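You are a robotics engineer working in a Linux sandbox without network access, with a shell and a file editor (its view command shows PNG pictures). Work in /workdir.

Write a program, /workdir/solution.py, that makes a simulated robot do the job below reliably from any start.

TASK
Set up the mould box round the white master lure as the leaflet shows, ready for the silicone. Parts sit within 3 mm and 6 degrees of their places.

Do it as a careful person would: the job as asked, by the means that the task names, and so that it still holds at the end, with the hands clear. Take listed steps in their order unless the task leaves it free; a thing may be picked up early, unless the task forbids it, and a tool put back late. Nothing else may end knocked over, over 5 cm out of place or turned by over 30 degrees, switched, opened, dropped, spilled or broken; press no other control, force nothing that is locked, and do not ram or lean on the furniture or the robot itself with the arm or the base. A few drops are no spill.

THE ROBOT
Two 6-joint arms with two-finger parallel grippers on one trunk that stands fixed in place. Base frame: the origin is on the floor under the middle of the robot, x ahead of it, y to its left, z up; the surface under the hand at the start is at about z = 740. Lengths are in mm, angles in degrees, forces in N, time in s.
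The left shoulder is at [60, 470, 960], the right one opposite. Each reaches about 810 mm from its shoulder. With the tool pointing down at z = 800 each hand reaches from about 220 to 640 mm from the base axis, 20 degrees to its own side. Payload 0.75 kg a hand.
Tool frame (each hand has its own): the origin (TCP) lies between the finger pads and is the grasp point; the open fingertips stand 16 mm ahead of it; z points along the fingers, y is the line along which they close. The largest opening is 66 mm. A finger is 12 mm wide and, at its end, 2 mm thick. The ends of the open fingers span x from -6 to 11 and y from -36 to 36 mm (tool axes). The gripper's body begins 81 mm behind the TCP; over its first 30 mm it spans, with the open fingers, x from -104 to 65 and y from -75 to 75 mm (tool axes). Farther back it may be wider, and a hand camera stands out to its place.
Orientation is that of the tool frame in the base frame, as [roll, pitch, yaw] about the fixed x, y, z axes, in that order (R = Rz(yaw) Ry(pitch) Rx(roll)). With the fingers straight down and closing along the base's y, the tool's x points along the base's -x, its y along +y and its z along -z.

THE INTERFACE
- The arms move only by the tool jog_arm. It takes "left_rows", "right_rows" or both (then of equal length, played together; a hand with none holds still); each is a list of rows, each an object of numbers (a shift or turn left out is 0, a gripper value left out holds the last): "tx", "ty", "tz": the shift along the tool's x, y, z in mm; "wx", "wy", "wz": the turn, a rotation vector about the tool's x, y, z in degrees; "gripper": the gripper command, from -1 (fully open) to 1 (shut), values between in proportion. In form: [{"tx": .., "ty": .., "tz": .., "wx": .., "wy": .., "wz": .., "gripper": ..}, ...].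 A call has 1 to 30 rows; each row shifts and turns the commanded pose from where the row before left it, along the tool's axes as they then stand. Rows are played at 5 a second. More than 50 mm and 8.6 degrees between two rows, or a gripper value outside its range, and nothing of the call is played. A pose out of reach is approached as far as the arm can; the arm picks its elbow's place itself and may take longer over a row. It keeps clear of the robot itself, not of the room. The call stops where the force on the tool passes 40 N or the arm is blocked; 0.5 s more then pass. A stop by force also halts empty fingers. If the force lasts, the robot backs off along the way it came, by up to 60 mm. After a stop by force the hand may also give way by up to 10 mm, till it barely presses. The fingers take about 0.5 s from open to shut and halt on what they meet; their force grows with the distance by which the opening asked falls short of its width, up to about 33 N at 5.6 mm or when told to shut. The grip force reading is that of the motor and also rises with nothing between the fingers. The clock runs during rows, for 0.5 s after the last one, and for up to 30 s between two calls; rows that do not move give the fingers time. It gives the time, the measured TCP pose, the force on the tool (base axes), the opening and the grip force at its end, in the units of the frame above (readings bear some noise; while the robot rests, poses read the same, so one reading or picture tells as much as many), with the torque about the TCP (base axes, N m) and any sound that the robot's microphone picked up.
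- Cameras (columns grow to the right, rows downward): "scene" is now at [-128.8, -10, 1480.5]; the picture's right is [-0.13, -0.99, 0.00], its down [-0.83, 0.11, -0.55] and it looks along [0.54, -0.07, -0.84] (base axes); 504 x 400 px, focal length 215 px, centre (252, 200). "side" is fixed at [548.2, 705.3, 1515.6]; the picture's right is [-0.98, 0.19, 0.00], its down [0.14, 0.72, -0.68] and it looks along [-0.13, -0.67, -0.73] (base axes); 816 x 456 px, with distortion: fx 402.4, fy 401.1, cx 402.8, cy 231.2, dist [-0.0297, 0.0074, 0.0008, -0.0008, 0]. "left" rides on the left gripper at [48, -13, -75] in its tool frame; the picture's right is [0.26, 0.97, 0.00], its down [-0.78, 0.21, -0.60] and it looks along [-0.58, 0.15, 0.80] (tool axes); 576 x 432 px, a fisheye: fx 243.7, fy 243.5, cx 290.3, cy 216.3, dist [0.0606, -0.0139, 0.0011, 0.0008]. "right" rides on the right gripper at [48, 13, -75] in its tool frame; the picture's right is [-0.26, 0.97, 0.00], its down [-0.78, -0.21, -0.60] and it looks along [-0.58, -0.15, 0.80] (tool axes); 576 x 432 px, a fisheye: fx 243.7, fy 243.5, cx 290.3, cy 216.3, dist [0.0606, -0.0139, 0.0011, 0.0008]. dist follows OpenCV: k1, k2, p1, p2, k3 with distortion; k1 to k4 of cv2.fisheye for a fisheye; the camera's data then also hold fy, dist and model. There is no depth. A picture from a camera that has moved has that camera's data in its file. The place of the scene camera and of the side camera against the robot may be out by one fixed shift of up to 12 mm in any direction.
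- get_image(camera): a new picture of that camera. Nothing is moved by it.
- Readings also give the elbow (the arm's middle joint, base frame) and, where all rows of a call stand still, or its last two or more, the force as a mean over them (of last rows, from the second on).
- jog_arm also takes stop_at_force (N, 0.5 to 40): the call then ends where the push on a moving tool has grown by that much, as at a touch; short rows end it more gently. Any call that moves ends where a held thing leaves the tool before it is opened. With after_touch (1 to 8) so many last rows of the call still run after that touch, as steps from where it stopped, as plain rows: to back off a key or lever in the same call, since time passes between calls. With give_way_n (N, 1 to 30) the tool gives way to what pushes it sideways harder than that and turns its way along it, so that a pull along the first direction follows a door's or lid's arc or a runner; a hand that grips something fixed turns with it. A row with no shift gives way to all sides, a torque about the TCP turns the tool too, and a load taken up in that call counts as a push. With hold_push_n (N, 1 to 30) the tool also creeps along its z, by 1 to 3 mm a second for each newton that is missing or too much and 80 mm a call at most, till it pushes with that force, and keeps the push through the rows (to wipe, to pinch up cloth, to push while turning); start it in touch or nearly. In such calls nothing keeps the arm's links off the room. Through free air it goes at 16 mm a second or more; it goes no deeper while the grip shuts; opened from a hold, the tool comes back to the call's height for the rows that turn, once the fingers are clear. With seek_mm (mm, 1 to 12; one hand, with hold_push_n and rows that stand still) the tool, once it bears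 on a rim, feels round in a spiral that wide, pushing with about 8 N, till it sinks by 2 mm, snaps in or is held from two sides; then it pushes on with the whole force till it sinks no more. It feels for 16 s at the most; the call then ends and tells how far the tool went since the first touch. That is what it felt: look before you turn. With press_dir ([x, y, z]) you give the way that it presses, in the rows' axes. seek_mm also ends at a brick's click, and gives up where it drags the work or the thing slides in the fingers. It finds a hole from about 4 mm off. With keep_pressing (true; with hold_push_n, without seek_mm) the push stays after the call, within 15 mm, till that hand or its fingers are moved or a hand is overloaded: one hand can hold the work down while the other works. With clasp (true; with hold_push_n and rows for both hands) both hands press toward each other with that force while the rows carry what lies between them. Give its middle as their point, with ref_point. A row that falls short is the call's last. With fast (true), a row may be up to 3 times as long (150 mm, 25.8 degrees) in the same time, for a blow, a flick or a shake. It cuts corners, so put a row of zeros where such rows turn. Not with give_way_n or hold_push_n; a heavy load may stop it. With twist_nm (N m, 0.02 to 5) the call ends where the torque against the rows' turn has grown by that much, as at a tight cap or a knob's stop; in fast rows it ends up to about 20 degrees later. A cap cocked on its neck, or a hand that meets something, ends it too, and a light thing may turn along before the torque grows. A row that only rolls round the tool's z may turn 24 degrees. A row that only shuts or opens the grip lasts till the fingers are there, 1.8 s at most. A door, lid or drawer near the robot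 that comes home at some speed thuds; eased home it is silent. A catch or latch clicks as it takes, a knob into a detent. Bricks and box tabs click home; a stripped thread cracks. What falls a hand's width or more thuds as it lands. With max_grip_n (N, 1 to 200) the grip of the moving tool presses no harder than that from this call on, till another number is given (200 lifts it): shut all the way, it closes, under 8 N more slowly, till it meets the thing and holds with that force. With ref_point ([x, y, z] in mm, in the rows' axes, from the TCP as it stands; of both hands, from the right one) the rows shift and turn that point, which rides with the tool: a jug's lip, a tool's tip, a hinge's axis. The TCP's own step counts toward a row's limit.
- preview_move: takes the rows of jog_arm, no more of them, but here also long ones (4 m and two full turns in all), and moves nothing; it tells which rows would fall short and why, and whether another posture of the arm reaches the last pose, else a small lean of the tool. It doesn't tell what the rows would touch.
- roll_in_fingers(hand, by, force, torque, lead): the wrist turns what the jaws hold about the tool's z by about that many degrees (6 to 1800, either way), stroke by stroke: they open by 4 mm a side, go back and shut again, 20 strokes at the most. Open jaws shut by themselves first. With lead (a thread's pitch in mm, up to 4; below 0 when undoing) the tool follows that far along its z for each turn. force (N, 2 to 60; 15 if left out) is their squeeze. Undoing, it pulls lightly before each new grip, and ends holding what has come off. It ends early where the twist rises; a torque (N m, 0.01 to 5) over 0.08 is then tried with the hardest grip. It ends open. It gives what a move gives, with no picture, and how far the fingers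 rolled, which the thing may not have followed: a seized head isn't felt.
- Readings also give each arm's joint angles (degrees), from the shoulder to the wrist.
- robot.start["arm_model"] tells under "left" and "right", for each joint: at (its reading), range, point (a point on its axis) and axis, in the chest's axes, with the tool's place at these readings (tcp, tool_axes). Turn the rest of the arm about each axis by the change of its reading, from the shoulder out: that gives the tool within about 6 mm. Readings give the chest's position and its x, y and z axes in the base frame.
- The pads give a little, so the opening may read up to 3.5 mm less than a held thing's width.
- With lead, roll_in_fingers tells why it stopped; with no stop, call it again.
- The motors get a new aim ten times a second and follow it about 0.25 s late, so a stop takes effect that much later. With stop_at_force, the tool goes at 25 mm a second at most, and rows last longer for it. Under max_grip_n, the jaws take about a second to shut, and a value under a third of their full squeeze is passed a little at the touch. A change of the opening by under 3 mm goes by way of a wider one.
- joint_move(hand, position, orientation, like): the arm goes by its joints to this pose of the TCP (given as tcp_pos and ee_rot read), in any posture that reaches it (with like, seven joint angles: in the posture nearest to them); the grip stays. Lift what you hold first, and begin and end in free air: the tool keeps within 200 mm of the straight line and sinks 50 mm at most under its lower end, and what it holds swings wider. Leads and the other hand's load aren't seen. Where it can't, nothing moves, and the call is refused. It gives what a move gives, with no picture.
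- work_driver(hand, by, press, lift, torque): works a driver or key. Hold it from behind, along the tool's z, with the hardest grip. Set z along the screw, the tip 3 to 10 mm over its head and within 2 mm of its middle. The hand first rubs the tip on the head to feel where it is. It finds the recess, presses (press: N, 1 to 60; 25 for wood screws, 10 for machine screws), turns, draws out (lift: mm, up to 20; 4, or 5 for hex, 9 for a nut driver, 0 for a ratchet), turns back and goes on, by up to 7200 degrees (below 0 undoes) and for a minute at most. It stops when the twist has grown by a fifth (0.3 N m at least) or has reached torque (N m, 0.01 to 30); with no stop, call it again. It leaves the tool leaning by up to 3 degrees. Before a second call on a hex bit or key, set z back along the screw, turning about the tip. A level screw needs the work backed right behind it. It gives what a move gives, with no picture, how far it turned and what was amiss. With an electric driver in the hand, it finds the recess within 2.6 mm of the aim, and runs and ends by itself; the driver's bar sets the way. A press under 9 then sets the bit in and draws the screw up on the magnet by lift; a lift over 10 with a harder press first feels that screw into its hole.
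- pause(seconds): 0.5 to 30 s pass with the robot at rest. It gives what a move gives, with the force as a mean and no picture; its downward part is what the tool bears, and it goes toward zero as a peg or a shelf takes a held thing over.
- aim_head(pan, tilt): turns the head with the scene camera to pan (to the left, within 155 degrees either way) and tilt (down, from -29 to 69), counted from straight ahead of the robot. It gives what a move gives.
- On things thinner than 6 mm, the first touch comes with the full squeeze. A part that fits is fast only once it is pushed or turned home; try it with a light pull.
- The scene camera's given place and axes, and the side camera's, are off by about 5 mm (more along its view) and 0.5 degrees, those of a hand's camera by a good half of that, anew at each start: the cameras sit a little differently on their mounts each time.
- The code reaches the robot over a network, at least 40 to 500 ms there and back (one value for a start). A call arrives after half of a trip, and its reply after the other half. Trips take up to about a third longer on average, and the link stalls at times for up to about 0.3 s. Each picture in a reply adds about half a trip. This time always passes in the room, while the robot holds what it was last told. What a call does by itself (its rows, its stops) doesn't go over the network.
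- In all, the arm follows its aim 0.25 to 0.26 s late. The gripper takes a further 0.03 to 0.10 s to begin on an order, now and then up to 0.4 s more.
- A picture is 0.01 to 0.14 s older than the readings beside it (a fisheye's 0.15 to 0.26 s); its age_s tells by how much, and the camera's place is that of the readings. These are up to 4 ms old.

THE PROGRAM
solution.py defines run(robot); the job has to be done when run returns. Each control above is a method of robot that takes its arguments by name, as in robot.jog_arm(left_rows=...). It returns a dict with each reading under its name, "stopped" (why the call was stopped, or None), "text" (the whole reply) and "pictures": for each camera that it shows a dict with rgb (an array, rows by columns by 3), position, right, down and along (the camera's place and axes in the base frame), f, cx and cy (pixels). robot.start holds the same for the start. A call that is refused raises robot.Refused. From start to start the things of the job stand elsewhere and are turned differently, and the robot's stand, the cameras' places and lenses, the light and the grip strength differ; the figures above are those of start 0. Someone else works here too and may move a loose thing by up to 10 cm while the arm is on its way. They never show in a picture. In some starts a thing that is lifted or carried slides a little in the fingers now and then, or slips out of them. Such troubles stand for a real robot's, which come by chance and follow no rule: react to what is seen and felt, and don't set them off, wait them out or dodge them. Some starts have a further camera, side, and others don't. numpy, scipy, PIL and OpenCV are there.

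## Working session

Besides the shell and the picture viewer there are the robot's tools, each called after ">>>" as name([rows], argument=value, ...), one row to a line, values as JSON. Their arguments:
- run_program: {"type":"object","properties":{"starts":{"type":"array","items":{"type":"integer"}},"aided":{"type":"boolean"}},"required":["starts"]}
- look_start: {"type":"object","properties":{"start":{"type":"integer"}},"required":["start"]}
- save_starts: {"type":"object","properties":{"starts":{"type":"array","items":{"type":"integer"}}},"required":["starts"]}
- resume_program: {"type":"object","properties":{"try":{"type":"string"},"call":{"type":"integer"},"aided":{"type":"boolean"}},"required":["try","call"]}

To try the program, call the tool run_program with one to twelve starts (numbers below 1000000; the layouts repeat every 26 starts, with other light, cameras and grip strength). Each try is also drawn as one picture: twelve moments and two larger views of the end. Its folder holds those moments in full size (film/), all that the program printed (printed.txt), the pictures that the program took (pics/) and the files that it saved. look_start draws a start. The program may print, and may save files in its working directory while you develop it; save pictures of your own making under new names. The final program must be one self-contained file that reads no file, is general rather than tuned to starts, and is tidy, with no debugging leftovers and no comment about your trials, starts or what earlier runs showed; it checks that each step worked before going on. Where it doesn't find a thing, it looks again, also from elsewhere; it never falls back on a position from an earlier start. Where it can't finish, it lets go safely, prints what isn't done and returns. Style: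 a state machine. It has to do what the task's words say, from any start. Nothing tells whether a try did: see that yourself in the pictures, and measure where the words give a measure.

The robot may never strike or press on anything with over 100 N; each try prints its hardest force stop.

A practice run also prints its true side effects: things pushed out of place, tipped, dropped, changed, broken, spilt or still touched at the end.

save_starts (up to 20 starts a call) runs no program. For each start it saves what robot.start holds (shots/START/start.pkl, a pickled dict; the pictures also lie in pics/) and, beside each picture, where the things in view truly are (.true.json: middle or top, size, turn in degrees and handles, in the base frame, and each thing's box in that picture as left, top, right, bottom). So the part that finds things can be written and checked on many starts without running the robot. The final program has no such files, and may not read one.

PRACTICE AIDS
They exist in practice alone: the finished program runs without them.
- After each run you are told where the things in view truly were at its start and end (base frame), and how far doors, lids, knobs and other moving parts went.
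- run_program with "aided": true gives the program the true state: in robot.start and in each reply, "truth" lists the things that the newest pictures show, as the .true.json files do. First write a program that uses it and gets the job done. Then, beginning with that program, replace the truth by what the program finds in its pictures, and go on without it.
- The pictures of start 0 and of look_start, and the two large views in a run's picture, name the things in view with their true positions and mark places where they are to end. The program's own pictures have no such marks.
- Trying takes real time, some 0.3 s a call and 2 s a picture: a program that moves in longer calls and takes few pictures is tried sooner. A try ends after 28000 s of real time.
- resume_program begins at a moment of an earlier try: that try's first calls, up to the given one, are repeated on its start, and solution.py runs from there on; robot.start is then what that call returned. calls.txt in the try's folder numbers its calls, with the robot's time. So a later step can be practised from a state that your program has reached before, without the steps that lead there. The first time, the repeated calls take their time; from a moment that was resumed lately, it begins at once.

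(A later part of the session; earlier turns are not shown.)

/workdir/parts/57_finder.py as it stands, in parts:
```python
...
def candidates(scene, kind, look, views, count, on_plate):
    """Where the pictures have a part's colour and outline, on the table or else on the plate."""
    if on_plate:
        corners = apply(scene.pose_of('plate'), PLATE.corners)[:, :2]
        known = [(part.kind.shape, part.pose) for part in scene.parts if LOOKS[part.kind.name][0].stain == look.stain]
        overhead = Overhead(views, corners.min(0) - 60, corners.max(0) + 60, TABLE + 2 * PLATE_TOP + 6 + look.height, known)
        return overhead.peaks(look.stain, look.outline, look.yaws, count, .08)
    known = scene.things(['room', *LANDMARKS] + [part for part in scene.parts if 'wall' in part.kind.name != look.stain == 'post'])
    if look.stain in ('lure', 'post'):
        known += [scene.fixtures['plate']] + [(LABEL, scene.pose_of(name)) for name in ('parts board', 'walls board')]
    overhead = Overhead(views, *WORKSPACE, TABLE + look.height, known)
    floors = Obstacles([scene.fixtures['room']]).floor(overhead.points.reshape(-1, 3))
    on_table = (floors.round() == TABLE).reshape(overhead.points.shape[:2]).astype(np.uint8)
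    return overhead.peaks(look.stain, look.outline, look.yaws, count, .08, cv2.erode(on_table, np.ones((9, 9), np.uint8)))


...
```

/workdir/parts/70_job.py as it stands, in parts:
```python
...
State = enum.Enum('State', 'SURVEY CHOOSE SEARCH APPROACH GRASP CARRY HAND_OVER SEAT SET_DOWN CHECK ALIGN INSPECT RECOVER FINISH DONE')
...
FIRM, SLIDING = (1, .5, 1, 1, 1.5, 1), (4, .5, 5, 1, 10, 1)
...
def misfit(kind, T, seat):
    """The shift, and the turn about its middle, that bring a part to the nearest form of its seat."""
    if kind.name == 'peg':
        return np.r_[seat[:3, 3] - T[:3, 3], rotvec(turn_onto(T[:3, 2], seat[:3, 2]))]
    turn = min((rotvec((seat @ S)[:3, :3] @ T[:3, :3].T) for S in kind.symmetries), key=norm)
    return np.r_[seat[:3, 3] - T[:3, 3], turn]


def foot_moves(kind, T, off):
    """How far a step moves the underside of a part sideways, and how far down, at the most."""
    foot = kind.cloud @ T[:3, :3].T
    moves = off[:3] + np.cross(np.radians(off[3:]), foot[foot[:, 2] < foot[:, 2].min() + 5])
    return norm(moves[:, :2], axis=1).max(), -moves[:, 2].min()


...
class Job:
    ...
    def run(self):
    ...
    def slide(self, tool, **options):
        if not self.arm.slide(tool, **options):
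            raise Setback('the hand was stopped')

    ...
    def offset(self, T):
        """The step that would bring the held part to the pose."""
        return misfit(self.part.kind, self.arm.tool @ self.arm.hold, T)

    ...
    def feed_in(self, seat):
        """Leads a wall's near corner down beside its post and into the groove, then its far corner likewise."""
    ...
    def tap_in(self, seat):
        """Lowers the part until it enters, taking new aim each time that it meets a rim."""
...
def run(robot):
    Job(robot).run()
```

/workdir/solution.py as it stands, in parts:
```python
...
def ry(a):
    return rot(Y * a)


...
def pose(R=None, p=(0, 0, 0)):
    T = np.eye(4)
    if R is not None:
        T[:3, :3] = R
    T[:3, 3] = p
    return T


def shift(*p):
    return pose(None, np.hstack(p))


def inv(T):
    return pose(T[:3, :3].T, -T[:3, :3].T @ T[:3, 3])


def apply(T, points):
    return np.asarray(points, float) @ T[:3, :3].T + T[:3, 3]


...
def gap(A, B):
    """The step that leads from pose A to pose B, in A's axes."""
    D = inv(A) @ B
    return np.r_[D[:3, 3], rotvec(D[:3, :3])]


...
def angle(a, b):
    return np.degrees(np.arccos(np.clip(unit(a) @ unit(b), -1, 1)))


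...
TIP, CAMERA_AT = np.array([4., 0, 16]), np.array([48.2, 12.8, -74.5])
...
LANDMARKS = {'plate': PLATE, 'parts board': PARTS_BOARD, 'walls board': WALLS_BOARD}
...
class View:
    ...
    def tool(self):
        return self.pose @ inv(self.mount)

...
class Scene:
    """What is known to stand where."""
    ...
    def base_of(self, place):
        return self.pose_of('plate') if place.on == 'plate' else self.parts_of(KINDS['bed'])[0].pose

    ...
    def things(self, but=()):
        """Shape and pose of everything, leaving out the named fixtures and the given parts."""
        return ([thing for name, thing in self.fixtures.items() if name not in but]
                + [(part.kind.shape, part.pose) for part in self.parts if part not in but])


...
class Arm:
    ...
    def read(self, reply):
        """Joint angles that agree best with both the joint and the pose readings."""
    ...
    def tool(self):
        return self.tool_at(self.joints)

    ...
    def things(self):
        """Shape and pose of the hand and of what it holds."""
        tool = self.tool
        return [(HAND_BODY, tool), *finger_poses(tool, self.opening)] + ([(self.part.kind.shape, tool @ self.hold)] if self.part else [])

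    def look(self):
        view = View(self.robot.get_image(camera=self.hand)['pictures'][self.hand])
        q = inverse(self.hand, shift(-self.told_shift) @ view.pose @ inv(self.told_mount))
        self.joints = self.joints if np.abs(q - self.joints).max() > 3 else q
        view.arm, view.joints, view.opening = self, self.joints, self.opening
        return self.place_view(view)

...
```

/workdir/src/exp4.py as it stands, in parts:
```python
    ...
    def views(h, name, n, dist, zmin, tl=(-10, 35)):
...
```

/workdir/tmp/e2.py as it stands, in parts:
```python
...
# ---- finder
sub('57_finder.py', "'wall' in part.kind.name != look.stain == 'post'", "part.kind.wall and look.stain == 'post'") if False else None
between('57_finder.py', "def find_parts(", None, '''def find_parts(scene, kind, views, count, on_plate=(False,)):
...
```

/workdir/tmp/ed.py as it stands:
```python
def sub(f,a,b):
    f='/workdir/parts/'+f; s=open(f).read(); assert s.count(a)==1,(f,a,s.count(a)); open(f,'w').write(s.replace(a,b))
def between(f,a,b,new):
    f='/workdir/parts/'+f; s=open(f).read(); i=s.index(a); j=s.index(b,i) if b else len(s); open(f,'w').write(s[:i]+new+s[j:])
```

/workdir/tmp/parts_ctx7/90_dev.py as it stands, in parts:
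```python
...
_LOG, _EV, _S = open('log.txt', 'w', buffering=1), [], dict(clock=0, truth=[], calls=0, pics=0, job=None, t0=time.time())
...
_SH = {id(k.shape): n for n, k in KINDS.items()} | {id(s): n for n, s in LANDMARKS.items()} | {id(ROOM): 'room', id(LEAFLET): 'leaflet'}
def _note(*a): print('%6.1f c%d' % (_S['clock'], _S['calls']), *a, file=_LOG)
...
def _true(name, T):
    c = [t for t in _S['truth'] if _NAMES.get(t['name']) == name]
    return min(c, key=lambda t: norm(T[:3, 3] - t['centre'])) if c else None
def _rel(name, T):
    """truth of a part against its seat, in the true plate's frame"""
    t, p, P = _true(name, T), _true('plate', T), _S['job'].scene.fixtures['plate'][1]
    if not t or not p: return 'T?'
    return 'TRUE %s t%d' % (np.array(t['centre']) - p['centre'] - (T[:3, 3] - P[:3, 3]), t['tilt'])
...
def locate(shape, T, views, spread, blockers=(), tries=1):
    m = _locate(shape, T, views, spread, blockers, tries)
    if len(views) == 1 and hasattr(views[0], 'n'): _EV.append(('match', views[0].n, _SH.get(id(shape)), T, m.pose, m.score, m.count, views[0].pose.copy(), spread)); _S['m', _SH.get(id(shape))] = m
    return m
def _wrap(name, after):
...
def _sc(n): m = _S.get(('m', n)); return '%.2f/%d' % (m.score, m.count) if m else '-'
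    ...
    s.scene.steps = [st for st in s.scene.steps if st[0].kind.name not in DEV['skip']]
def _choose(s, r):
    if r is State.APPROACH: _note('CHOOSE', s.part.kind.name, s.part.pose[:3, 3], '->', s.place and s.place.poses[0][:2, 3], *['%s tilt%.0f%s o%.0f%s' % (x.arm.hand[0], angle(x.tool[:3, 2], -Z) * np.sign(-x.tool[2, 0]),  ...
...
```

```bash
cd /workdir && sed -n 1,290p parts/70_job.py
```

```text
# ---------------------------------------------------------------- the job

State = enum.Enum('State', 'SURVEY CHOOSE SEARCH APPROACH GRASP CARRY HAND_OVER SEAT SET_DOWN CHECK ALIGN INSPECT RECOVER FINISH DONE')
FIRST_LOOKS = ((300, 470, 960, 0, -5), (500, 460, 940, 0, 5), (540, 300, 950, 0, 15), (470, 150, 940, 10, 10),
               (330, 170, 950, 10, -5), (390, 320, 940, 0, -5))
COUNTS = collections.Counter(place.kind for places in places_in_order() for place in places)
MOST_CHOICES, MOST_SETBACKS, MOST_TAPS, MOST_CARRIES, MOST_ALIGNINGS = 120, 24, 10, 4, 4
LOOSE_GRIP, LIGHT_GRIP = 2, 8
FIRM, SLIDING = (1, .5, 1, 1, 1.5, 1), (4, .5, 5, 1, 10, 1)
# The bed's way into its recess: x, y and z of its leading corner from the seat, then its roll and pitch.
TUCK = ((-3.5, -3.5, 5, 4, 2), (-3.5, -3.5, -3, 4, 2), (3.5, -3.5, -5, 4, 1), (3.5, 3, -5, 3, 0), (3, 3, -5, 0, 0))
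# A wall's way into its grooves: x of its leading corner from the seat, z from the post's top, and the share of its pitch.
FEED = ((4.5, 4, 1), (4.5, -5.5, 1), (-4, -5.5, 1), (-4, -6.5, 0), (0, -8, 0))


def misfit(kind, T, seat):
    """The shift, and the turn about its middle, that bring a part to the nearest form of its seat."""
    if kind.name == 'peg':
        return np.r_[seat[:3, 3] - T[:3, 3], rotvec(turn_onto(T[:3, 2], seat[:3, 2]))]
    turn = min((rotvec((seat @ S)[:3, :3] @ T[:3, :3].T) for S in kind.symmetries), key=norm)
    return np.r_[seat[:3, 3] - T[:3, 3], turn]


def foot_moves(kind, T, off):
    """How far a step moves the underside of a part sideways, and how far down, at the most."""
    foot = kind.cloud @ T[:3, :3].T
    moves = off[:3] + np.cross(np.radians(off[3:]), foot[foot[:, 2] < foot[:, 2].min() + 5])
    return norm(moves[:, :2], axis=1).max(), -moves[:, 2].min()


def coverage(scene, views, points, but=()):
    """How well each point has been seen: 1 for each clear view from near by."""
    things = scene.things(but)
    return sum((view.sees(points, things) * np.minimum(300 / norm(points - view.eye, axis=1), 1) ** 4 for view in views), np.zeros(len(points)))


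class Job:
    def __init__(self, robot):
        self.robot, self.scene = robot, Scene()
        self.arms = [Arm(robot, hand) for hand in HANDS]
        self.arm, self.calibration, self.drift = self.arms[0], None, np.eye(4)
        self.part, self.place, self.take, self.spot, self.passed = None, None, None, None, False
        self.leave, self.seat_pose, self.astray = None, None, 0.
        self.choices, self.setbacks, self.carries, self.alignings = 0, 0, 0, 0
        self.unsure, self.doubted, self.wanted, self.sought, self.lost = False, [], None, set(), {}

    def run(self):
        state = State.SURVEY
        while state is not State.DONE:
            try:
                state = getattr(self, state.name.lower())()
            except (Setback, self.robot.Refused) as trouble:
                print(f'{state.name}: {trouble}')
                self.setbacks, self.unsure = self.setbacks + 1, True
                state = State.RECOVER if self.setbacks < MOST_SETBACKS + 4 else State.FINISH

    # ---- moving and looking

    def other(self, arm):
        return self.arms[arm is self.arms[0]]

    def in_way(self, arm):
        """Everything that the arm could run into."""
        other = self.other(arm)
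        return self.scene.things([arm.part, other.part]) + other.things()

    def go(self, arm, goal, **options):
        self.arm = arm
        if not arm.follow(route(self.in_way(arm), arm, goal), **options):
            raise Setback('the arm was stopped on its way')

    def travel(self, arm, tool):
        other = self.other(arm)
        if not other.part and np.abs(other.joints - other.home).max() > 5:
            self.go(other, other.home, rest=0)
        self.go(arm, arm.joints_for(tool))

    def slide(self, tool, **options):
        if not self.arm.slide(tool, **options):
            raise Setback('the hand was stopped')

    def look_at(self, points, distances, arms=None, but=()):
        found = viewpoint(self.scene, arms or self.arms, points, distances, but)
        if not found:
            raise Setback('there is no place to look from')
        self.travel(*found)
        self.arm.grip(FULLY_OPEN)
        return self.arm.look()

    def look_over(self, points, views, count, distances=(200, 280), but=()):
        """Adds views of those points that have been seen least."""
        for _ in range(count):
            seen = coverage(self.scene, views, points, but)
            views.append(self.look_at(points[seen <= max(.5, np.percentile(seen, 25))], distances, but=but))

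    def table_points(self):
        """Points a little above whatever is on the table."""
        points = apply(self.scene.pose_of('room'), list(itertools.product(range(15, 500, 35), range(80, 1170, 35), [22])))
        points[:, 2] += (Obstacles([self.scene.fixtures['plate']]).floor(points) > 0) * 32
        return points[Obstacles(self.scene.things()).distance(points) > 8]

    def sight_all(self, views):
        def share(pair):
            view, name = pair
            T = self.calibration.pose_of(name)
            seen = Edges(view.arm.place_view(view), LANDMARKS[name], T, most=2000).count / len(LANDMARKS[name].creases)
            return seen / norm(view.eye - T[:3, 3]) * (2 if name == 'plate' else 1) * (seen > .2)

        pairs = sorted(filter(share, itertools.product(views, LANDMARKS)), key=share, reverse=True)
        for _ in range(2):
            walls = [(KINDS[kind].shape, self.calibration.pose_of('walls board') @ T) for kind, T in RACK]
            pairs = [(view, name) for view, name in pairs if not self.calibration.sight(view, name, LANDMARKS[name], walls)]
        self.scene.fixtures.update({name: (shape, self.calibration.pose_of(name)) for name, shape in LANDMARKS.items()})
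        self.scene.parts = [Part(kind, self.scene.pose_of('walls board') @ T, 'walls board') for kind, T in RACK]

    def around(self, but):
        """The things near the plate, where the working arm sees them."""
        return [(shape, self.drift @ T) for shape, T in self.scene.things(['room', 'robot', *but])]

    def anchor(self, view):
        """Finds the plate in a view; the drift then leads from the scene to where this arm sees it."""
        plate, arm, (shape, seated) = self.scene.pose_of('plate'), view.arm, self.scene.assembly()
        blockers = self.around(['plate', arm.part, *seated]) + ([(arm.part.kind.shape, view.tool @ arm.hold)] if arm.part else [])
        T, match = self.drift @ plate, Match(plate)
        for scale, tries in ((1, 1), (1, 2), (3, 3)):
            if match.score < .8:
                spread = upright_spread(T, scale * np.array([2.5, 2.5, 1.5, .5, .5, .7]))
                match = max(match, locate(shape, T, [view], spread, blockers, tries), key=merit)
        if match.score < .55 or match.count < 50:
            return False
        moved = gap(plate, match.pose) * FLAT
        if norm(moved * (1, 1, 0, 0, 0, 2)) > (6 if arm.part else 2.5):
            self.scene.move('plate', plate @ step(moved))
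        self.drift = match.pose @ inv(self.scene.pose_of('plate'))
        return True

    def on_plate(self, view):
        """The view, placed by where it shows the plate."""
        self.anchor(view)
        view = copy.copy(view)
        view.pose = inv(self.drift) @ view.pose
        return view

    def forget(self, part):
        self.lost[part.kind] = part.pose[:3, 3]
        self.sought.discard(part.kind)
        self.scene.parts.remove(part)

    def judge(self, part, views):
        """The match for a part that should be in its place, and whether it is there."""
        sigmas = (3, 1, .5, 3, 1, 1) if part.kind.name == 'lure' else (1.5, 1.5, 1, 1.5, 1.5, 1.5)
        match = locate(part.kind.shape, part.pose, views, spread_about(part.pose, part.pose, sigmas), self.scene.things([part]), tries=3)
        off = misfit(part.kind, match.pose, part.pose)
        aside, raised_by = foot_moves(part.kind, part.pose, off)
        sunk = part.kind.name != 'bed' or (aside < 2 and raised_by < 1.4)
        return match, match.score > .35 and norm(off[:3]) < 3 and norm(off[3:]) < 6 and sunk

    def take_back(self, part, match):
        """Counts a part as loose again."""
        if part.place:
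            part.place.part, part.place = None, None
        part.on = None
        if match.score > .5:
            part.pose = match.pose
        else:
            self.forget(part)

    # ---- gripping

    def come_up(self, stop, way):
        """Brings the open hand in front of its grip, back along the given way, and takes a view."""
        arm, hover = stop.arm, shift(way * RISE) @ stop.tool
        roomy = Obstacles(self.in_way(arm)).from_fingers([hover], FULLY_OPEN) > 10
        if not roomy:
            arm.grip(stop.opening)
        self.travel(arm, hover)
        arm.grip(FULLY_OPEN if roomy else stop.opening)
        return arm.look()

    def close_on(self, stop, way):
        """Goes the rest of the way and grips; returns how the part may now lie in the fingers, or nothing if they missed it."""
        arm, part = stop.arm, self.part
        arm.grip(stop.opening)
        for distance in (30, 16, 5, 0):
            self.slide(shift(way * distance) @ stop.tool, free=distance > 5)
        blockers = self.scene.things([part]) + self.other(arm).things()[:3]
        match = locate(part.kind.shape, stop.pose, [arm.look()], upright_spread(stop.pose, (1.5, 1.5, .5, .5, .5, 1)), blockers)
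        seen = (match.pose if match.score > .4 else stop.pose) @ inv(stop.pose) @ stop.tool
        for opening in (0, min(FULLY_OPEN, stop.width + 10), 0) if stop.askew.any() else (0,):
            arm.grip(opening)
        if not max(stop.width - 6, 1.5) < arm.opening < min(stop.width + 5 + norm(stop.askew) / 2, FULLY_OPEN - 1):
            return []
        off = at_tip(gap(arm.tool @ shift(TIP), seen @ shift(TIP)) * (1, 0, 1, 0, 1, 0))
        holds = [off @ at_tip(-stop.askew * share) @ inv(stop.grip) for share in np.linspace(0, 1, 1 + int(norm(stop.askew) / 4))]
        arm.part, arm.width, arm.hold, arm.gripped, part.on = part, stop.width, holds[0], holds[0], None
        return holds

    def fit_hold(self, view, hold, sigmas, tries=2):
        T, part = view.tool @ hold, self.arm.part
        return locate(part.kind.shape, T, [view], spread_about(T, view.tool @ shift(TIP), sigmas), self.around([part]), tries)

    def check_hold(self, view):
        """Measures how the part lies in the fingers; it counts as having slid only where the picture plainly says so."""
        arm = self.arm
        if not arm.holding:
            raise Setback('the part is no longer in the fingers')
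        firm = self.fit_hold(view, arm.gripped, FIRM)
        pivots = (0,) if firm.score > .55 else (0, 20, -20, 45, -45)
        slid = max((self.fit_hold(view, at_tip(np.r_[0, 0, 0, 0, pivot, 0]) @ arm.gripped, SLIDING, 4) for pivot in pivots), key=merit)
        if slid.score > firm.score + .2 + 2 / (firm.count + 1) and slid.count > firm.count / 2:
            arm.hold = arm.gripped = inv(view.tool) @ slid.pose
        elif firm.score > .3:
            arm.hold = inv(view.tool) @ firm.pose

    def let_go(self):
        arm = self.arm
        arm.grip(self.leave.opening)
        arm.part = None
        self.slide(shift(0, 0, RISE) @ arm.tool)

    def withdraw(self, arm):
        """Takes the empty hand away from the other one."""
        for tool in drawn_back(arm, arm.tool):
            arm.slide(tool)

    # ---- seating

    def observe_seat(self):
        view = self.arm.look()
        self.check_hold(view)
        self.anchor(view)
        return self.drift @ self.scene.base_of(self.place) @ self.seat_pose

    def offset(self, T):
        """The step that would bring the held part to the pose."""
        return misfit(self.part.kind, self.arm.tool @ self.arm.hold, T)

    def tool_for(self, T, height):
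        """The tool pose that holds the part so high over the pose."""
        return nudge(self.arm.tool @ self.arm.hold, self.offset(shift(0, 0, height) @ T)) @ inv(self.arm.hold)

    def hover(self, T, height):
        for _ in range(3):
            if not self.arm.poise(self.tool_for(T, height)):
                raise Setback('the hand was stopped')
            off = self.offset(shift(0, 0, height) @ T)
            if foot_moves(self.part.kind, T, off)[0] < .9 and abs(off[2]) < 2:
                break

    def sink(self, T, start):
        """Lowers the part lightly toward the pose, rim by rim, until it is held up."""
        kind = self.part.kind
        levels = sorted([rim - 4 for rim in kind.rims] + [36, 27, 18] * kind.wall + [-2], reverse=True)
        for level in (level for level in levels if level < start):
            clear = self.place.outward(self.scene.pose_of('plate')) * 1.2 * (kind.wall and 0 < level < 20)
            self.slide(self.tool_for(shift(clear) @ T, level), free=False)
            if kind.wall and level > 0:
                self.check_hold(self.arm.look())
            if -self.offset(T)[2] > level + 2.3 + kind.wall:
                break

    def feed_in(self, seat):
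        """Leads a wall's near corner down beside its post and into the groove, then its far corner likewise."""
        kind, arm = self.part.kind, self.arm
        corner = shift(kind.cloud[:, 0].min(), 0, kind.cloud[:, 2].min() + 5)
        for x, z, share in FEED:
            T = seat @ corner @ pose(ry(-kind.pitch * share), (x, 0, kind.rims[0] + z)) @ inv(corner)
            for _ in range(3 if z < 0 and x * (share - .5) > 0 else 1):
                self.slide(T @ inv(arm.hold), free=z > 0)
                ends = apply(inv(T) @ arm.tool @ arm.hold, corner[:3, 3] * [(1, 1, 1), (-1, 1, 1)])
                if abs(ends[1 - share, 1]) < .9:
                    break
        return kind.rims[0] + z

    def tap_in(self, seat):
        """Lowers the part until it enters, taking new aim each time that it meets a rim."""
        kind, stands = self.part.kind, []
        height = kind.rims[0]
        for tap in range(MOST_TAPS):
            if norm(gap(shift(TIP), self.arm.hold @ self.leave.grip @ shift(TIP))) > 10:
                raise Setback(f'the {kind.name} has slid in the fingers')
            target = shift(rz(137 * tap) @ X * .15 * tap * (tap > 2)) @ seat
            if kind.wall and height == kind.rims[0]:
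                self.slide(self.tool_for(target, height + 5))
                height = self.feed_in(target)
            else:
                self.hover(target, height + 3)
            self.sink(target, height)
            seat = self.observe_seat()
            height = -self.offset(seat)[2]
```

```bash
cd /workdir && sed -n 290,570p parts/70_job.py
```

```text
            height = -self.offset(seat)[2]
            stands += [height] * int(height < kind.rims[-1] - 1.5)
            if height < kind.rims[-1] / (2 + 2 * kind.wall) + kind.drop or len(stands) > 2 and np.ptp(stands[-3:]) < 1.5:
                return
            height = kind.rims[0] if tap % 4 == 3 else min([rim for rim in kind.rims if rim > height - 3] or kind.rims[:1])
        self.place = None
        raise Setback(f'the {kind.name} would not go into its place')

    def tuck_in(self, seat):
        """Leads the bed in by its far corner, loosely held: along to the end of the recess, over to its side, and flat."""
        along, across, _ = -np.sign(apply(inv(seat), shoulder(self.arm.hand)))
        corner = shift(100 * along, 29 * across, -BED_TOP)
        for count, (x, y, z, roll, pitch) in enumerate(TUCK):
            T = seat @ corner @ pose(rx(-roll * across) @ ry(pitch * along), (x * along, y * across, z)) @ inv(corner)
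            self.slide(T @ inv(self.arm.hold), free=z > 0)
            if count == 1:
                self.arm.grip(0, LOOSE_GRIP)

    # ---- the states

    def survey(self):
        views = []
        for arm in self.arms:
            arm.settle(arm.home)
        for arm in self.arms:
            own, side = [], HANDS[arm.hand]
            for x, y, z, yaw, lean in FIRST_LOOKS:
                arm.follow([inverse(arm.hand, pose(rz(side * yaw) @ ry(-lean) @ DOWN, (x, -side * y, z)))])
                own.append(arm.look())
            arm.follow([arm.home], rest=0)
            calibrate_mount(arm, own)
            arm.tint = table_tint([arm.place_view(view) for view in own])
            views += own
        self.calibration = Calibration(self.arms, rough_landmarks(views))
        self.sight_all(views)
        find_surroundings(self.scene, [view.arm.place_view(view) for view in views])
        for arm in self.arms:
            for _ in range(2):
                views.append(self.look_at(apply(self.scene.pose_of('plate'), PLATE.creases[::8, :3]), (200, 280), [arm], ['plate']))
                self.sight_all(views[-1:])
        points = self.table_points()
        for _ in range(6):
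            unseen = points[coverage(self.scene, views, points) < .8]
            if len(unseen) < 6:
                break
            views.append(self.look_at(unseen, (220, 280)))
            self.sight_all(views[-1:])
        views = [view.arm.place_view(view) for view in views]
        for kind in COUNTS:
            if 'wall' not in kind.name:
                self.scene.parts += [Part(kind.name, match.pose) for match in find_parts(self.scene, kind, views, COUNTS[kind])]
        return State.CHOOSE

    def choose(self):
        self.choices += 1
        if self.choices > MOST_CHOICES or self.setbacks > MOST_SETBACKS:
            return State.FINISH
        if self.doubted:
            self.part = self.doubted.pop()
            self.place = self.part.place
            return State.CHECK
        if self.unsure:
            return State.INSPECT
        places = self.scene.next_places()
        if not places:
            return State.FINISH
        for self.wanted in COUNTS:
            if self.wanted not in self.sought and len(self.scene.parts_of(self.wanted)) < COUNTS[self.wanted]:
                return State.SEARCH
        self.wanted = places[0].kind
        parts = [part for part in self.scene.parts_of(self.wanted) if not part.place]
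        if not parts:
            return State.SEARCH
        errand = plan(self.scene, self.arms, parts, places) or plan_clearing(self.scene, self.arms, parts[0])
        if not errand:
            self.forget(parts[0])
            raise Setback(f'no way was found to move the {self.wanted.name}')
        self.part, self.place, self.take, self.spot, self.passed = errand
        self.drift, self.carries = np.eye(4), 0
        return State.APPROACH

    def search(self):
        kind, views, points = self.wanted, [], self.table_points()
        self.sought.add(kind)
        near = norm(points - self.lost.get(kind, np.inf), axis=1) < 140
        for region, looks, least in [(points[near], 3, .55)] * int(near.any()) + [(points, 4, .55), (points, 4, .5), (points, 4, .42)]:
            self.look_over(region, views, looks)
            missing = COUNTS[kind] - len(self.scene.parts_of(kind))
            found = [match for match in find_parts(self.scene, kind, views, missing, (False, True)) if match.score > least]
            self.scene.parts += [Part(kind.name, match.pose) for match in found]
            if len(found) == missing:
                return State.CHOOSE
        print(f'A {kind.name} was not found.')
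        self.setbacks += 5
        return State.CHOOSE

    def approach(self):
        part, planned, view = self.part, self.part.pose, self.come_up(self.take, Z)
        match = relocate(self.scene, part, [view], 1.2 if part.on == 'walls board' and follow_board(self.scene, part.on, view) else 3.5)
        if match.score < (.5 if part.kind.wall else .4):
            self.forget(part)
            print(f'The {part.kind.name} is not where it was.')
            return State.CHOOSE
        moved = misfit(part.kind, planned, match.pose)
        part.pose = nudge(planned, moved)
        self.take = self.take._replace(pose=part.pose @ inv(planned) @ self.take.pose)
        return State.GRASP if norm(moved[:3]) < 7 and norm(moved[3:]) < 12 else State.CHOOSE

    def grasp(self):
        arm, holds = self.arm, self.close_on(self.take, Z)
        if not holds:
            self.forget(self.part)
            raise Setback(f'the {self.part.kind.name} was not gripped')
        self.slide(shift(0, 0, RISE) @ arm.tool)
        view = arm.look()
        if len(holds) > 1:
            arm.gripped = inv(view.tool) @ max((self.fit_hold(view, hold, (1, 1, 1, 1.5, 1.5, 1.5)) for hold in holds), key=merit).pose
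        self.check_hold(view)
        return State.CARRY

    def carry(self):
        """Takes the part to its seat if the hand can; else to the other hand or to a spot on the table."""
        arm, part, kind = self.arm, self.part, self.part.kind
        around, held = Obstacles(self.scene.things([part])), Stop(arm, None, inv(arm.hold), None, arm.width, None)
        self.carries += 1
        if self.place and self.spot is None and self.carries <= MOST_CARRIES:
            seats = self.scene.seats(self.place)
            self.leave = not self.passed and Station(kind, seats, [arm], around, LEAVING, held).cheapest()
            if self.leave:
                self.travel(arm, shift(0, 0, kind.rise) @ self.leave.tool)
                return State.SEAT
            if self.passed or kind.wall:
                seat = Station(kind, seats, self.arms, around, LEAVING)
                _, _, self.leave, take = plan_hand_over(self.scene, part, [(0, held)], self.other(arm), seat)
                if take:
                    self.travel(arm, self.leave.tool)
                    self.take = take
                    return State.HAND_OVER
        self.leave = self.spot is not None and Station(kind, [self.spot], [arm], around, LEAVING, held).cheapest()
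        self.leave = self.leave or Station(kind, free_spots(self.scene, part), [arm], around, LEAVING, held).cheapest()
        if not self.leave:
            raise Setback(f'there is no spot for the {kind.name}')
        self.travel(arm, shift(0, 0, RISE) @ self.leave.tool)
        return State.SET_DOWN

    def hand_over(self):
        giver, kind = self.arm, self.part.kind
        self.check_hold(giver.look())
        take = self.take._replace(pose=giver.tool @ giver.hold @ inv(self.leave.pose) @ self.take.pose)
        way = -take.tool[:3, 2]
        self.travel(take.arm, drawn_back(take.arm, take.tool)[1])
        view = self.come_up(take, way)
        match = locate(kind.shape, take.pose, [view], upright_spread(take.pose, (2.5, 2.5, 2.5, 1, 1, 1)), giver.things()[:3], 4)
        if match.score < .4 or not self.close_on(take._replace(pose=match.pose), way):
            raise Setback(f'the other hand did not get hold of the {kind.name}')
        giver.grip(self.leave.opening)
        giver.part, self.passed = None, False
        self.withdraw(giver)
        self.check_hold(take.arm.look())
        return State.CARRY

    def seat(self):
        part = self.part
        self.seat_pose = inv(self.scene.base_of(self.place)) @ self.leave.pose
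        self.slide(self.tool_for(self.observe_seat(), part.kind.rims[0] + 9))
        (self.tuck_in if part.kind.name == 'bed' else self.tap_in)(self.observe_seat())
        part.pose, part.on = self.scene.base_of(self.place) @ self.seat_pose, 'plate'
        self.let_go()
        return State.CHECK

    def set_down(self):
        arm, spot = self.arm, self.leave.pose
        self.check_hold(arm.look())
        for height in (16, 5, -2):
            self.slide(self.tool_for(spot, height), free=height > 5)
        self.part.pose, self.place = shift(-self.offset(spot)[:2], 0) @ spot, None
        self.let_go()
        return State.CHECK

    def check(self):
        part, place, kind, view = self.part, self.place, self.part.kind, self.arm.look()
        if not place:
            match = relocate(self.scene, part, [view], 3)
            if match.score < (.5 if kind.wall else .4):
                self.forget(part)
                raise Setback(f'the {kind.name} did not stay where it was set down')
            part.pose = match.pose
            return State.CHOOSE
        match, seated = self.judge(part, [self.on_plate(view)])
        if not seated or part.place or kind.name == 'lure':
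            view = self.look_at(apply(part.pose, kind.cloud), np.array([120, 160]) + kind.shape.radius / 2, but=[part])
            match, seated = self.judge(part, [self.on_plate(view)])
        self.astray = gap(part.pose, match.pose)[0]
        if kind.name == 'lure' and match.score > .5 and 1.6 < abs(self.astray) < 9 and self.alignings < MOST_ALIGNINGS:
            return State.ALIGN
        if not seated:
            self.take_back(part, match)
            raise Setback(f'the {kind.name} does not sit in its place')
        if kind.name == 'bed' and not part.place:
            part.pose = part.pose @ step(gap(part.pose, match.pose) * FLAT / 2)
        newly, part.place, place.part = not part.place, place, part
        self.unsure = self.unsure or newly and not self.scene.next_places()
        return State.CHOOSE

    def align(self):
        """Slides the lure along its cavity, held lightly just above the bed."""
        part, seat = self.part, self.part.pose
        stop = Station(part.kind, [seat], self.arms, Obstacles(self.scene.things([part])), LEAVING).cheapest()
        self.alignings += 1 if stop else MOST_ALIGNINGS
        if stop:
            self.anchor(self.come_up(stop, Z))
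            arm, along = stop.arm, seat[:3, 0] * self.astray
            over = apply(inv(seat) @ stop.tool, FINGER_CLOUD)[:, 2].min() + LURE_RISE
            arm.grip(stop.opening)
            for height in (20, 6, 0):
                self.slide(shift(along + Z * (height - over)) @ self.drift @ stop.tool, free=height > 5)
            arm.grip(0, LIGHT_GRIP)
            self.slide(shift(-along) @ arm.tool, free=False)
            self.leave = stop
            self.let_go()
        return State.CHECK

    def inspect(self):
        placed, views = [part for part in self.scene.parts if part.place], []
        self.look_over(apply(self.scene.pose_of('plate'), PLATE.creases[::8, :3]), views, 2, (190, 250), ['plate', *placed])
        self.drift = np.eye(4)
        if not any(self.anchor(view) for view in views):
            self.look_over(self.table_points(), views, 4)
            find_plate(self.scene, views)
            raise Setback('the plate is not where it was')
        views = [self.on_plate(view) for view in views]
        self.unsure, self.doubted = False, [part for part in placed if not self.judge(part, views)[1]]
        return State.CHOOSE

    def recover(self):
        if 'room' not in self.scene.fixtures:
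            return State.SURVEY
        meeting = norm(self.arms[0].tool[:3, 3] - self.arms[1].tool[:3, 3]) < 200
        for arm in self.arms:
            if arm.part and not arm.holding:
                arm.part.pose = arm.tool @ arm.hold
                self.scene.dropped.add(arm.part.kind)
                self.forget(arm.part)
                arm.part = None
            if not arm.part and (meeting or arm is self.arm):
                arm.grip(min(FULLY_OPEN, arm.opening + 8))
                if meeting:
                    self.withdraw(arm)
        arm = self.arm = next((arm for arm in self.arms if arm.part), self.arm)
        arm.slide(arm.tool_at(raised(arm, arm.joints, CRUISE)))
        arm.settle(arm.joints)
        self.spot = None
        return State.CARRY if arm.part else State.CHOOSE

    def finish(self):
        arm = self.arm
        if arm.part:
            points = apply(arm.tool @ arm.hold, arm.part.kind.cloud)
            drop = (points[:, 2] - np.maximum(Obstacles(self.scene.things([arm.part])).floor(points), TABLE)).min()
            arm.slide(shift(0, 0, -drop) @ arm.tool, free=False)
            arm.grip(min(FULLY_OPEN, arm.opening + 10))
            arm.part = None
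        for arm in self.arms:
            arm.slide(arm.tool_at(raised(arm, arm.joints, CRUISE + 40)))
            arm.follow([arm.home])
        for place in self.scene.places:
            if not place.part:
                print(f'Not done: a {place.kind.name} is not in its place.')
        return State.DONE


def run(robot):
    Job(robot).run()
```

```bash
cd /workdir && cat tmp/ed.py && cat tmp/lib.py && cat tmp/ev.py && cat tmp/t4.py && cat tmp/p1.py && ls runs | tail -20 && free -m && nproc
```

```text
def sub(f,a,b):
    f='/workdir/parts/'+f; s=open(f).read(); assert s.count(a)==1,(f,a,s.count(a)); open(f,'w').write(s.replace(a,b))
def between(f,a,b,new):
    f='/workdir/parts/'+f; s=open(f).read(); i=s.index(a); j=s.index(b,i) if b else len(s); open(f,'w').write(s[:i]+new+s[j:])
import glob,os,sys,pickle,time
sys.path.insert(0,'/workdir/tmp')
for _f in sorted(glob.glob('/workdir/parts/[0-8]*.py')): exec(compile(open(_f).read(),_f,'exec'))
from lg import load,sheet
np.set_printoptions(suppress=True,linewidth=200,precision=2)
def reading(r,h): return pose(Rotation.from_euler('xyz', r[h + '_ee_rot'], degrees=True).as_matrix(), r[h + '_tcp_pos'])
def draw(v,items,z=2,im=None,col=(255,0,255),blockers=(),gam=.8):
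    if im is None: im=cv2.resize((255*(v.rgb/255.)**gam).astype(np.uint8),None,fx=z,fy=z,interpolation=cv2.INTER_CUBIC)
    for shape,T in items:
        for p in Edges(v,shape,T,blockers,3000).pixels: cv2.circle(im,tuple(np.round(((p+.5)*z-.5)*16).astype(int)),10,col,-1,cv2.LINE_AA,4)
    return im
def crop(im,uv,r,z):
    M=np.array([[z,0,(r-uv[0])*z],[0,z,(r-uv[1])*z]],float); return cv2.warpAffine(im,M,(int(2*r*z),int(2*r*z)),flags=cv2.INTER_CUBIC)
def zoom(v,items,at,r,size=340,blockers=(),gam=.8):
    uv=v.project(np.array(at,float)); z=size/2/r; im=crop((255*(v.rgb/255.)**gam).astype(np.uint8),uv,r,z)
    for k,(shape,T) in enumerate(items):
        for p in Edges(v,shape,T,blockers,3000).pixels: cv2.circle(im,tuple(np.round((p-uv+r)*z*16).astype(int)),10,[(255,0,255),(0,255,255),(0,255,0),(255,255,0)][k%4],-1,cv2.LINE_AA,4)
    return im
"""usage: ev.py RUN p1 p2 ... [z=zoom r=radius]  -> tmp/a.png : logged views with the fits drawn"""
import sys; sys.path.insert(0,'/workdir/tmp')
from lib import *
class FakeArm:
    def __init__(s,hand,mount,tint): s.hand,s.mount,s.tint=hand,mount,tint
    def place_view(s,v): return v
SH={n:k.shape for n,k in KINDS.items()}|LANDMARKS|{'room':ROOM,'leaflet':LEAFLET}
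def events(run): return pickle.load(open(f'/workdir/runs/{run}/ev.pkl','rb'))
def mkview(e):
    _,n,hand,joints,opening,P,mount,tint,jpg,(f,c,d),truth=e
    v=View(dict(rgb=cv2.imdecode(jpg,1),f=f[0],fy=f[1],cx=c[0],cy=c[1],model='fisheye',dist=d,right=P[:3,0],down=P[:3,1],along=P[:3,2],position=P[:3,3]))
    v.arm,v.joints,v.opening,v.mount,v.n,v.truth=FakeArm(hand,mount,tint),joints,opening,mount,n,truth
    return v
def views_of(ev): return {e[1]:e for e in ev if e[0]=='view'}
def show(spec,out='/workdir/tmp/a.png',r=None,cols=3,plain=False,size=480):
    ims,labs=[],[]
    for run,ns in spec:
        ev=events(run); V=views_of(ev)
        for n in ns:
            if n not in V: continue
            v=mkview(V[n]); last={}
            for e in ev:
                if e[0]=='match' and e[1]==n and e[2]: last[e[2]]=e
            items=[] if plain else [(SH[k],v.pose@inv(e[7])@e[4]) for k,e in last.items()]
            if r: ims.append(zoom(v,items,apply(v.tool,TIP),r,size))
            else:
                im=None
                for i,it in enumerate(items): im=draw(v,[it],1,im,[(255,0,255),(0,255,255),(0,255,0),(255,255,0)][i%4])
                ims.append(im if im is not None else draw(v,[],1))
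            labs.append(f'{run} p{n} {v.arm.hand} '+' '.join('%s %.2f/%d'%(k,e[5],e[6]) for k,e in last.items()))
    sheet(ims,out,cols,labs)
if __name__=='__main__':
    spec,kw=[],{}
    for a in sys.argv[1:]:
        if '=' in a: k,x=a.split('='); kw[k]=eval(x)
        elif 'start' in a: spec.append((a,[]))
        else: spec[-1][1].append(int(a))
    show(spec,**kw)
from t3 import *
NAMES=dict(bed='parting bed',lure='master lure',wedge='sprue wedge',peg='brass key peg',post='grooved corner post')
def report(k,M,T):
    out=[]; left=[t for t in T if t['name']==NAMES[k]]
    for m in M:
        t=min(left,key=lambda t:norm(m.pose[:3,3]-t['centre']),default=None)
        if t and norm(m.pose[:3,3]-t['centre'])<20:
            left.remove(t); e=norm(m.pose[:3,3]-t['centre']); tl=angle(m.pose[:3,2],Z); dy=wrap(heading(m.pose[:,0])-t['yaw'])
            bad=e>3.5 or abs(tl-t['tilt'])>5 or (k in('bed','lure','wedge') and abs(dy)>6)
            out.append('%.2f'%m.score+('(e%.0f t%.0f/%d y%.0f)'%(e,tl,t['tilt'],dy) if bad else ''))
        else: out.append('FALSE%.2f@%d,%d'%(m.score,*m.pose[:2,3]))
    return k+' '+' '.join(out+['MISS%s/%d'%(t['centre'],t['tilt']) for t in left])
if __name__=='__main__':
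  for s in [int(a) for a in sys.argv[1:]]:
    A,V,S,C,sc=loadboot(s); T=truth_of(V); t0=time.time(); find_surroundings(sc,S); L=sc.fixtures['leaflet'][1]; txt=[]
    for k,n in(('bed',1),('lure',1),('wedge',1),('peg',4),('post',4)):
        M=find_parts(sc,KINDS[k],S,n); txt.append(report(k,M,T)); sc.parts+=[Part(k,m.pose) for m in M[:n]]
    print(s,'%.0fs'%(time.time()-t0),L[:2,3].round(),'%.0f'%heading(L[:,0]),' | '.join(txt),flush=True)
from off import *
import json
from scipy.spatial.transform import Rotation
def truth(s):
    T={}
    for c in ['side','scene','left','right']:
        for t in json.load(open(f'/workdir/shots/{s}/pics/000_{c}.true.json'))['things']: T[(t['name'],tuple(t['centre']))]=t
    return list(T.values())
KN={'parting bed':'bed','master lure':'lure','sprue wedge':'wedge','brass key peg':'peg','grooved corner post':'post','long mould wall':'long wall','short mould wall':'short wall'}
def tpose(t): return pose(rz(t['yaw'])@(ry(90) if t['tilt']>60 else np.eye(3)),t['centre'])
def scene_of(s):
    T=truth(s); sc=Scene(); pl=[t for t in T if t['name']=='mould plate'][0]
    if os.path.exists('fix%d.pkl'%s):
        F=pickle.load(open('fix%d.pkl'%s,'rb')); sc.fixtures|={n:(dict(LANDMARKS,room=ROOM,leaflet=LEAFLET)[n],F[n][1]) for n in F}
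    else:
        L=[t for t in T if 'long' in t['name']]; L.sort(key=lambda t:t['centre'][0]); y=L[0]['yaw']+90
        sc.fixtures|={'room':(ROOM,shift(247,-720,740)),'walls board':(WALLS_BOARD,pose(rz(y),(*L[0]['centre'][:2],749))@shift(-50,0,0))}
    sc.fixtures['plate']=(PLATE,pose(rz(pl['yaw']),(*pl['centre'][:2],TABLE+PLATE_TOP)))
    sc.parts=[Part(KN[t['name']],tpose(t)) for t in T if t['name'] in KN]
    return sc
def desc(x):
    d=apply(x.grip,TIP); return '%s%d@%d'%(x.arm.hand[0],angle(x.grip[:3,2],-Z)*np.sign(-x.grip[0,2]+1e-9),d[0])+('s%.0f'%norm(x.askew) if x.askew.any() else '')
def carry_out(sc,arms,e):
    """follows an errand as the job would; returns a description"""
    part,place,stop=e.part,e.place,e.take; txt=desc(stop); passed=e.passed
    if e.spot is not None: part.pose=e.spot; return txt+'v',False
    around=Obstacles(sc.things([part]))
    for _ in range(3):
        direct=not passed and Station(part.kind,sc.seats(place),[stop.arm],around,LEAVING,stop).cheapest()
        if direct: part.pose=direct.pose; part.place,place.part=place,part; return txt,True
        other=[a for a in arms if a is not stop.arm][0]
        cost,_,give,take=plan_hand_over(sc,part,[(0,stop)],other,Station(part.kind,sc.seats(place),arms,around,LEAVING))
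        if not give: break
        stop.arm.joints=stop.arm.joints_for(give.tool); stop.arm.part,stop.arm.hold,stop.arm.opening=part,inv(give.grip),give.width; other.joints=other.home.copy(); other.opening=take.opening
        try: route(sc.things([part])+stop.arm.things(),other,other.joints_for(drawn_back(other,take.tool)[1]))
        except Setback: txt+=' NOROUTE'
        stop.arm.part=None; stop.arm.joints=stop.arm.joints_for(drawn_back(stop.arm,give.tool)[1]); stop.arm.opening=give.opening
        other.joints=other.joints_for(take.tool); other.part,other.hold=part,inv(take.grip)
        try: route(sc.things([part])+other.things(),stop.arm,stop.arm.home)
        except Setback: txt+=' NOHOME'
        other.part=None
        stop,passed=take,False; txt+='>%s(%.0f)'%(desc(take),cost)
    part.pose=sc.seats(place)[0]; part.place,place.part=place,part; return txt+' STUCK',True
if __name__=='__main__':
  st=pickle.load(open('/workdir/shots/0/start.pkl','rb')); arms=[Arm(Fake(st),h) for h in HANDS]
  for s in map(int,sys.argv[1:]):
    sc=scene_of(s); txt=[]; t0=time.time()
    for places in sc.steps:
        k=places[0].kind; w=[]
        while any(p.part is None for p in places):
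            loose=[p for p in sc.parts if p.kind is k and not p.place]; free=[p for p in places if p.part is None]
            e=plan(sc,arms,loose,free) or plan_clearing(sc,arms,loose[0])
            if e is None or len(w)>12: w.append('NONE'); loose[0].pose=sc.seats(free[0])[0]; loose[0].place,free[0].part=free[0],loose[0]; continue
            d,done=carry_out(sc,arms,e); w.append(('CLEAR-' if not e.place else '')+(d if k.wall else d[0]+'v'*(not done)+'>'*d.count('>')))
        txt.append(k.name[:4]+' '+' '.join(w))
    print(s,'%.0fs'%(time.time()-t0),' | '.join(txt),flush=True)
013_start17
013_start22
013_start5
014_start0
014_start1
014_start11
014_start12
014_start13
014_start17
014_start22
014_start5
015_start1
015_start11
015_start13
015_start16
015_start17
015_start18
015_start22
015_start24
016_start0
               total        used        free      shared  buff/cache   available
Mem:            3984         254        3793          13         122        3730
Swap:              0           0           0
2
```

```bash
cd /workdir && cat > tmp/e1.py <<'EOF'
import sys; sys.path.insert(0,'/workdir/tmp')
from ed import *
sub('70_job.py', '''# A wall's way into its grooves: x of its leading corner from the seat, z from the post's top, and the share of its pitch.
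FEED = ((4.5, 4, 1), (4.5, -5.5, 1), (-4, -5.5, 1), (-4, -6.5, 0), (0, -8, 0))''',
'''# A wall's way into its grooves: x of its leading corner from the seat, z from the post's top, the share of its pitch,
# and the end that has to be in line with its groove before going on.
FEED = ((4.5, 4, 1, 0), (4.5, -5.5, 1, -1), (-4, -5.5, 1, 0), (-4, -6.5, 0, 1), (0, -8, 0, 0))''')
between('70_job.py', '    def feed_in(self, seat):', '    def tap_in(self, seat):', '''    def feed_in(self, seat):
        """Leads a wall's near corner down beside its post and into the groove, then lowers its far corner."""
        kind, arm = self.part.kind, self.arm
        half, _, low = np.abs(kind.cloud).max(0)
        corner = shift(-half, 0, 5 - low)
        for x, z, share, end in FEED:
            T = seat @ corner @ pose(ry(-kind.pitch * share), (x, 0, kind.rims[0] + z)) @ inv(corner)
            for _ in range(3):
                self.slide(T @ inv(arm.hold), free=z > 0)
                if not end or abs(apply(inv(T) @ arm.tool @ arm.hold, (end * half, 0, -low))[1]) < .9:
                    break
        return kind.rims[0] + z

''')
sub('57_finder.py', '''    known = scene.things(['room', *LANDMARKS] + [part for part in scene.parts if 'wall' in part.kind.name != look.stain == 'post'])
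''', '''    known = scene.things(['room', *LANDMARKS] + [part for part in scene.parts if part.kind.wall and look.stain == 'post'])
''')
sub('70_job.py', "            if 'wall' not in kind.name:\n", "            if not kind.wall:\n")
s=open('/workdir/parts/90_dev.py').read()
i=s.index('def _choose(s, r):'); j=s.index('def run(robot):')
s=s[:i]+'''def _stop(x): return '%s tilt%.0f%s o%.0f%s' % (x.arm.hand[0], angle(x.tool[:3, 2], -Z) * np.sign(-x.tool[2, 0]), ' SKEW%s' % x.askew[3:] if x.askew.any() else '', x.opening, apply(x.grip, TIP).round().astype(int))
def _choose(s, r):
    if r is State.APPROACH: _note('CHOOSE', s.part.kind.name, s.part.pose[:3, 3], '->', s.place and s.place.poses[0][:2, 3], _stop(s.take), 'SPOT %s' % s.spot[:3, 3] if s.spot is not None else '', 'PASS' * s.passed, 'cpu %.0f' % time.process_time())
def _hold(s): return gap(shift(TIP), s.arm.hold @ s.take.grip @ shift(TIP))
def _approach(s, r):
    t = _true(s.part.kind.name, s.part.pose); _note('APPROACH', r.name, 'p%d' % _S['pics'], _sc(s.part.kind.name), s.part.pose[:3, 3], t and t['centre'])
_wrap('survey', _survey); _wrap('choose', _choose); _wrap('approach', _approach)
_fit_hold = Job.fit_hold
def _fit_hold2(s, view, hold, sigmas, tries=2):
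    m = _fit_hold(s, view, hold, sigmas, tries); _S['firm' if sigmas is FIRM else 'slid'] = '%.2f/%d' % (m.score, m.count); return m
Job.fit_hold = _fit_hold2
_check_hold = Job.check_hold
def _check_hold2(s, view):
    g = s.arm.gripped; _check_hold(s, view)
    _S['hold'] = 'hold %s %s %s%s o%.1f' % (_hold(s), _S['firm'], _S['slid'], ' SLID' * (g is not s.arm.gripped), s.arm.opening)
    if sys._getframe(1).f_code.co_name in ('sink', 'hand_over', 'set_down'): _note('    look p%d' % _S['pics'], _S['hold'], *([_now(s)] if sys._getframe(1).f_code.co_name == 'sink' else []))
Job.check_hold = _check_hold2
_wrap('grasp', lambda s, r: _note('GRASP', 'p%d' % _S['pics'], _S['hold'], 'F', s.arm.reply[s.arm.hand + '_grasp_force']))
def _seat(s): return s.scene.base_of(s.place) @ s.seat_pose
def _now(s): return '%s %s' % (gap(s.drift @ _seat(s), s.arm.tool @ s.arm.hold), _rel(s.part.kind.name, _seat(s)))
_wrap('hover', lambda s, r: _note('    hover', -s.offset(s.drift @ _seat(s))))
_wrap('sink', lambda s, r: _note('    sink ', -s.offset(s.drift @ _seat(s)), 'F', s.arm.reply[s.arm.hand + '_wrist_force']))
_wrap('observe_seat', lambda s, r: _note('  obs p%d' % _S['pics'], -s.offset(r), _sc('assembly'), _S['hold'], _rel(s.part.kind.name, _seat(s))))
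for _n in ('search', 'seat', 'set_down', 'inspect', 'recover', 'finish', 'hand_over', 'align'): _wrap(_n, lambda s, r, n=_n: n == 'seat' or _note(n.upper(), r and r.name, 'p%d' % _S['pics']))
_wrap('carry', lambda s, r: r is State.SEAT or _note('CARRY', r.name, _stop(s.leave), s.leave.pose[:3, 3], _stop(s.take) if r is State.HAND_OVER else ''))
_wrap('check', lambda s, r: _note('CHECK', s.part.kind.name, r.name, 'p%d' % _S['pics'], _sc(s.part.kind.name), _rel(s.part.kind.name, s.part.pose)))
_assembly = Scene.assembly
def _assembly2(s):
    shape, parts = _assembly(s); _S['assembly'] = shape; return shape, parts
Scene.assembly = _assembly2
_judge = Job.judge
def _judge2(s, part, views):
    m, ok = _judge(s, part, views); off = misfit(part.kind, m.pose, part.pose)
    if not ok or sys._getframe(1).f_code.co_name == 'check': _note('  judge', part.kind.name, ok, '%.2f/%d' % (m.score, m.count), -off, np.array(foot_moves(part.kind, part.pose, off)), _sc('assembly'), _rel(part.kind.name, part.pose))
    return m, ok
Job.judge = _judge2
_slide = Job.slide
def _slide2(s, tool, **k):
    _slide(s, tool, **k); who = sys._getframe(1).f_code.co_name
    if who in ('tuck_in', 'feed_in'): _note('    ' + who[:4], gap(s.drift @ _seat(s), s.arm.tool @ s.arm.hold), 'F', s.arm.reply[s.arm.hand + '_wrist_force'], 'o', s.arm.opening, s.arm.reply[s.arm.hand + '_grasp_force'])
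Job.slide = _slide2
'''+s[j:]
s=s.replace("""_EV.append(('match', views[0].n, _SH.get(id(shape)), T, m.pose, m.score, m.count, views[0].pose.copy(), spread)); _S['m', _SH.get(id(shape))] = m""",
"""name = 'assembly' if shape is _S.get('assembly') else _SH.get(id(shape)); _EV.append(('match', views[0].n, name, T, m.pose, m.score, m.count, views[0].pose.copy(), spread)); _S['m', name] = m""")
open('/workdir/parts/90_dev.py','w').write(s)
EOF
python3 tmp/e1.py && sed -i "s/|{'room':ROOM,'leaflet':LEAFLET}/|{'room':ROOM,'leaflet':LEAFLET,'assembly':PLATE}/" tmp/ev.py && cp solution.py tmp/final_ctx8_untested.py && ./build.sh "limit=900" && cd tmp && ls boot*.pkl && (timeout 500 python3 t4.py 0 6 1 2 &  timeout 500 python3 p1.py 3 9 22 17; wait)
```

```text
2289 solution.py
boot1.pkl
boot10.pkl
boot11.pkl
boot14.pkl
boot16.pkl
boot18.pkl
boot2.pkl
boot20.pkl
boot22.pkl
boot3.pkl
boot4.pkl
boot5.pkl
3 10s bed lv r | lure lv r | wedg l | peg l r r l | post r r l r | long r0@-60 r0@-60 | shor r40@16>l-25@0(2) r0@0
9 11s bed l | lure l | wedg l | peg lv l l r l | post rv r l r r | long r-25@-60>l-25@-60(1) r0@-60 | shor r-15@0 r0@0
22 13s bed lv r | lure NONE | wedg l | peg lv l l r r | post rv r r r r | long r5@-60s8 r-15@-60 | shor r-25@0 r0@0
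17 12s bed l | lure lv l | wedg l | peg l l l l | post r r r r | long r-30@-60>l-20@-60(1) r0@-60 | shor r-15@0 r-5@0Traceback (most recent call last):
  File "/workdir/tmp/t4.py", line 1, in <module>
    from t3 import *
  File "/workdir/tmp/t3.py", line 2, in <module>
    from sf import tone
  File "/workdir/tmp/sf.py", line 1, in <module>
    from cal0 import *
  File "/workdir/tmp/cal0.py", line 1, in <module>
    from c1 import *
  File "/workdir/tmp/c1.py", line 3, in <module>
    ev=pickle.load(open('runs/%s/ev.pkl'%sys.argv[1],'rb')); a,b=map(int,sys.argv[2:4]); h=sys.argv[4]
                   ~~~~^^^^^^^^^^^^^^^^^^^^^^^^^^^^^^^^^^^
FileNotFoundError: [Errno 2] No such file or directory: 'runs/0/ev.pkl'
```

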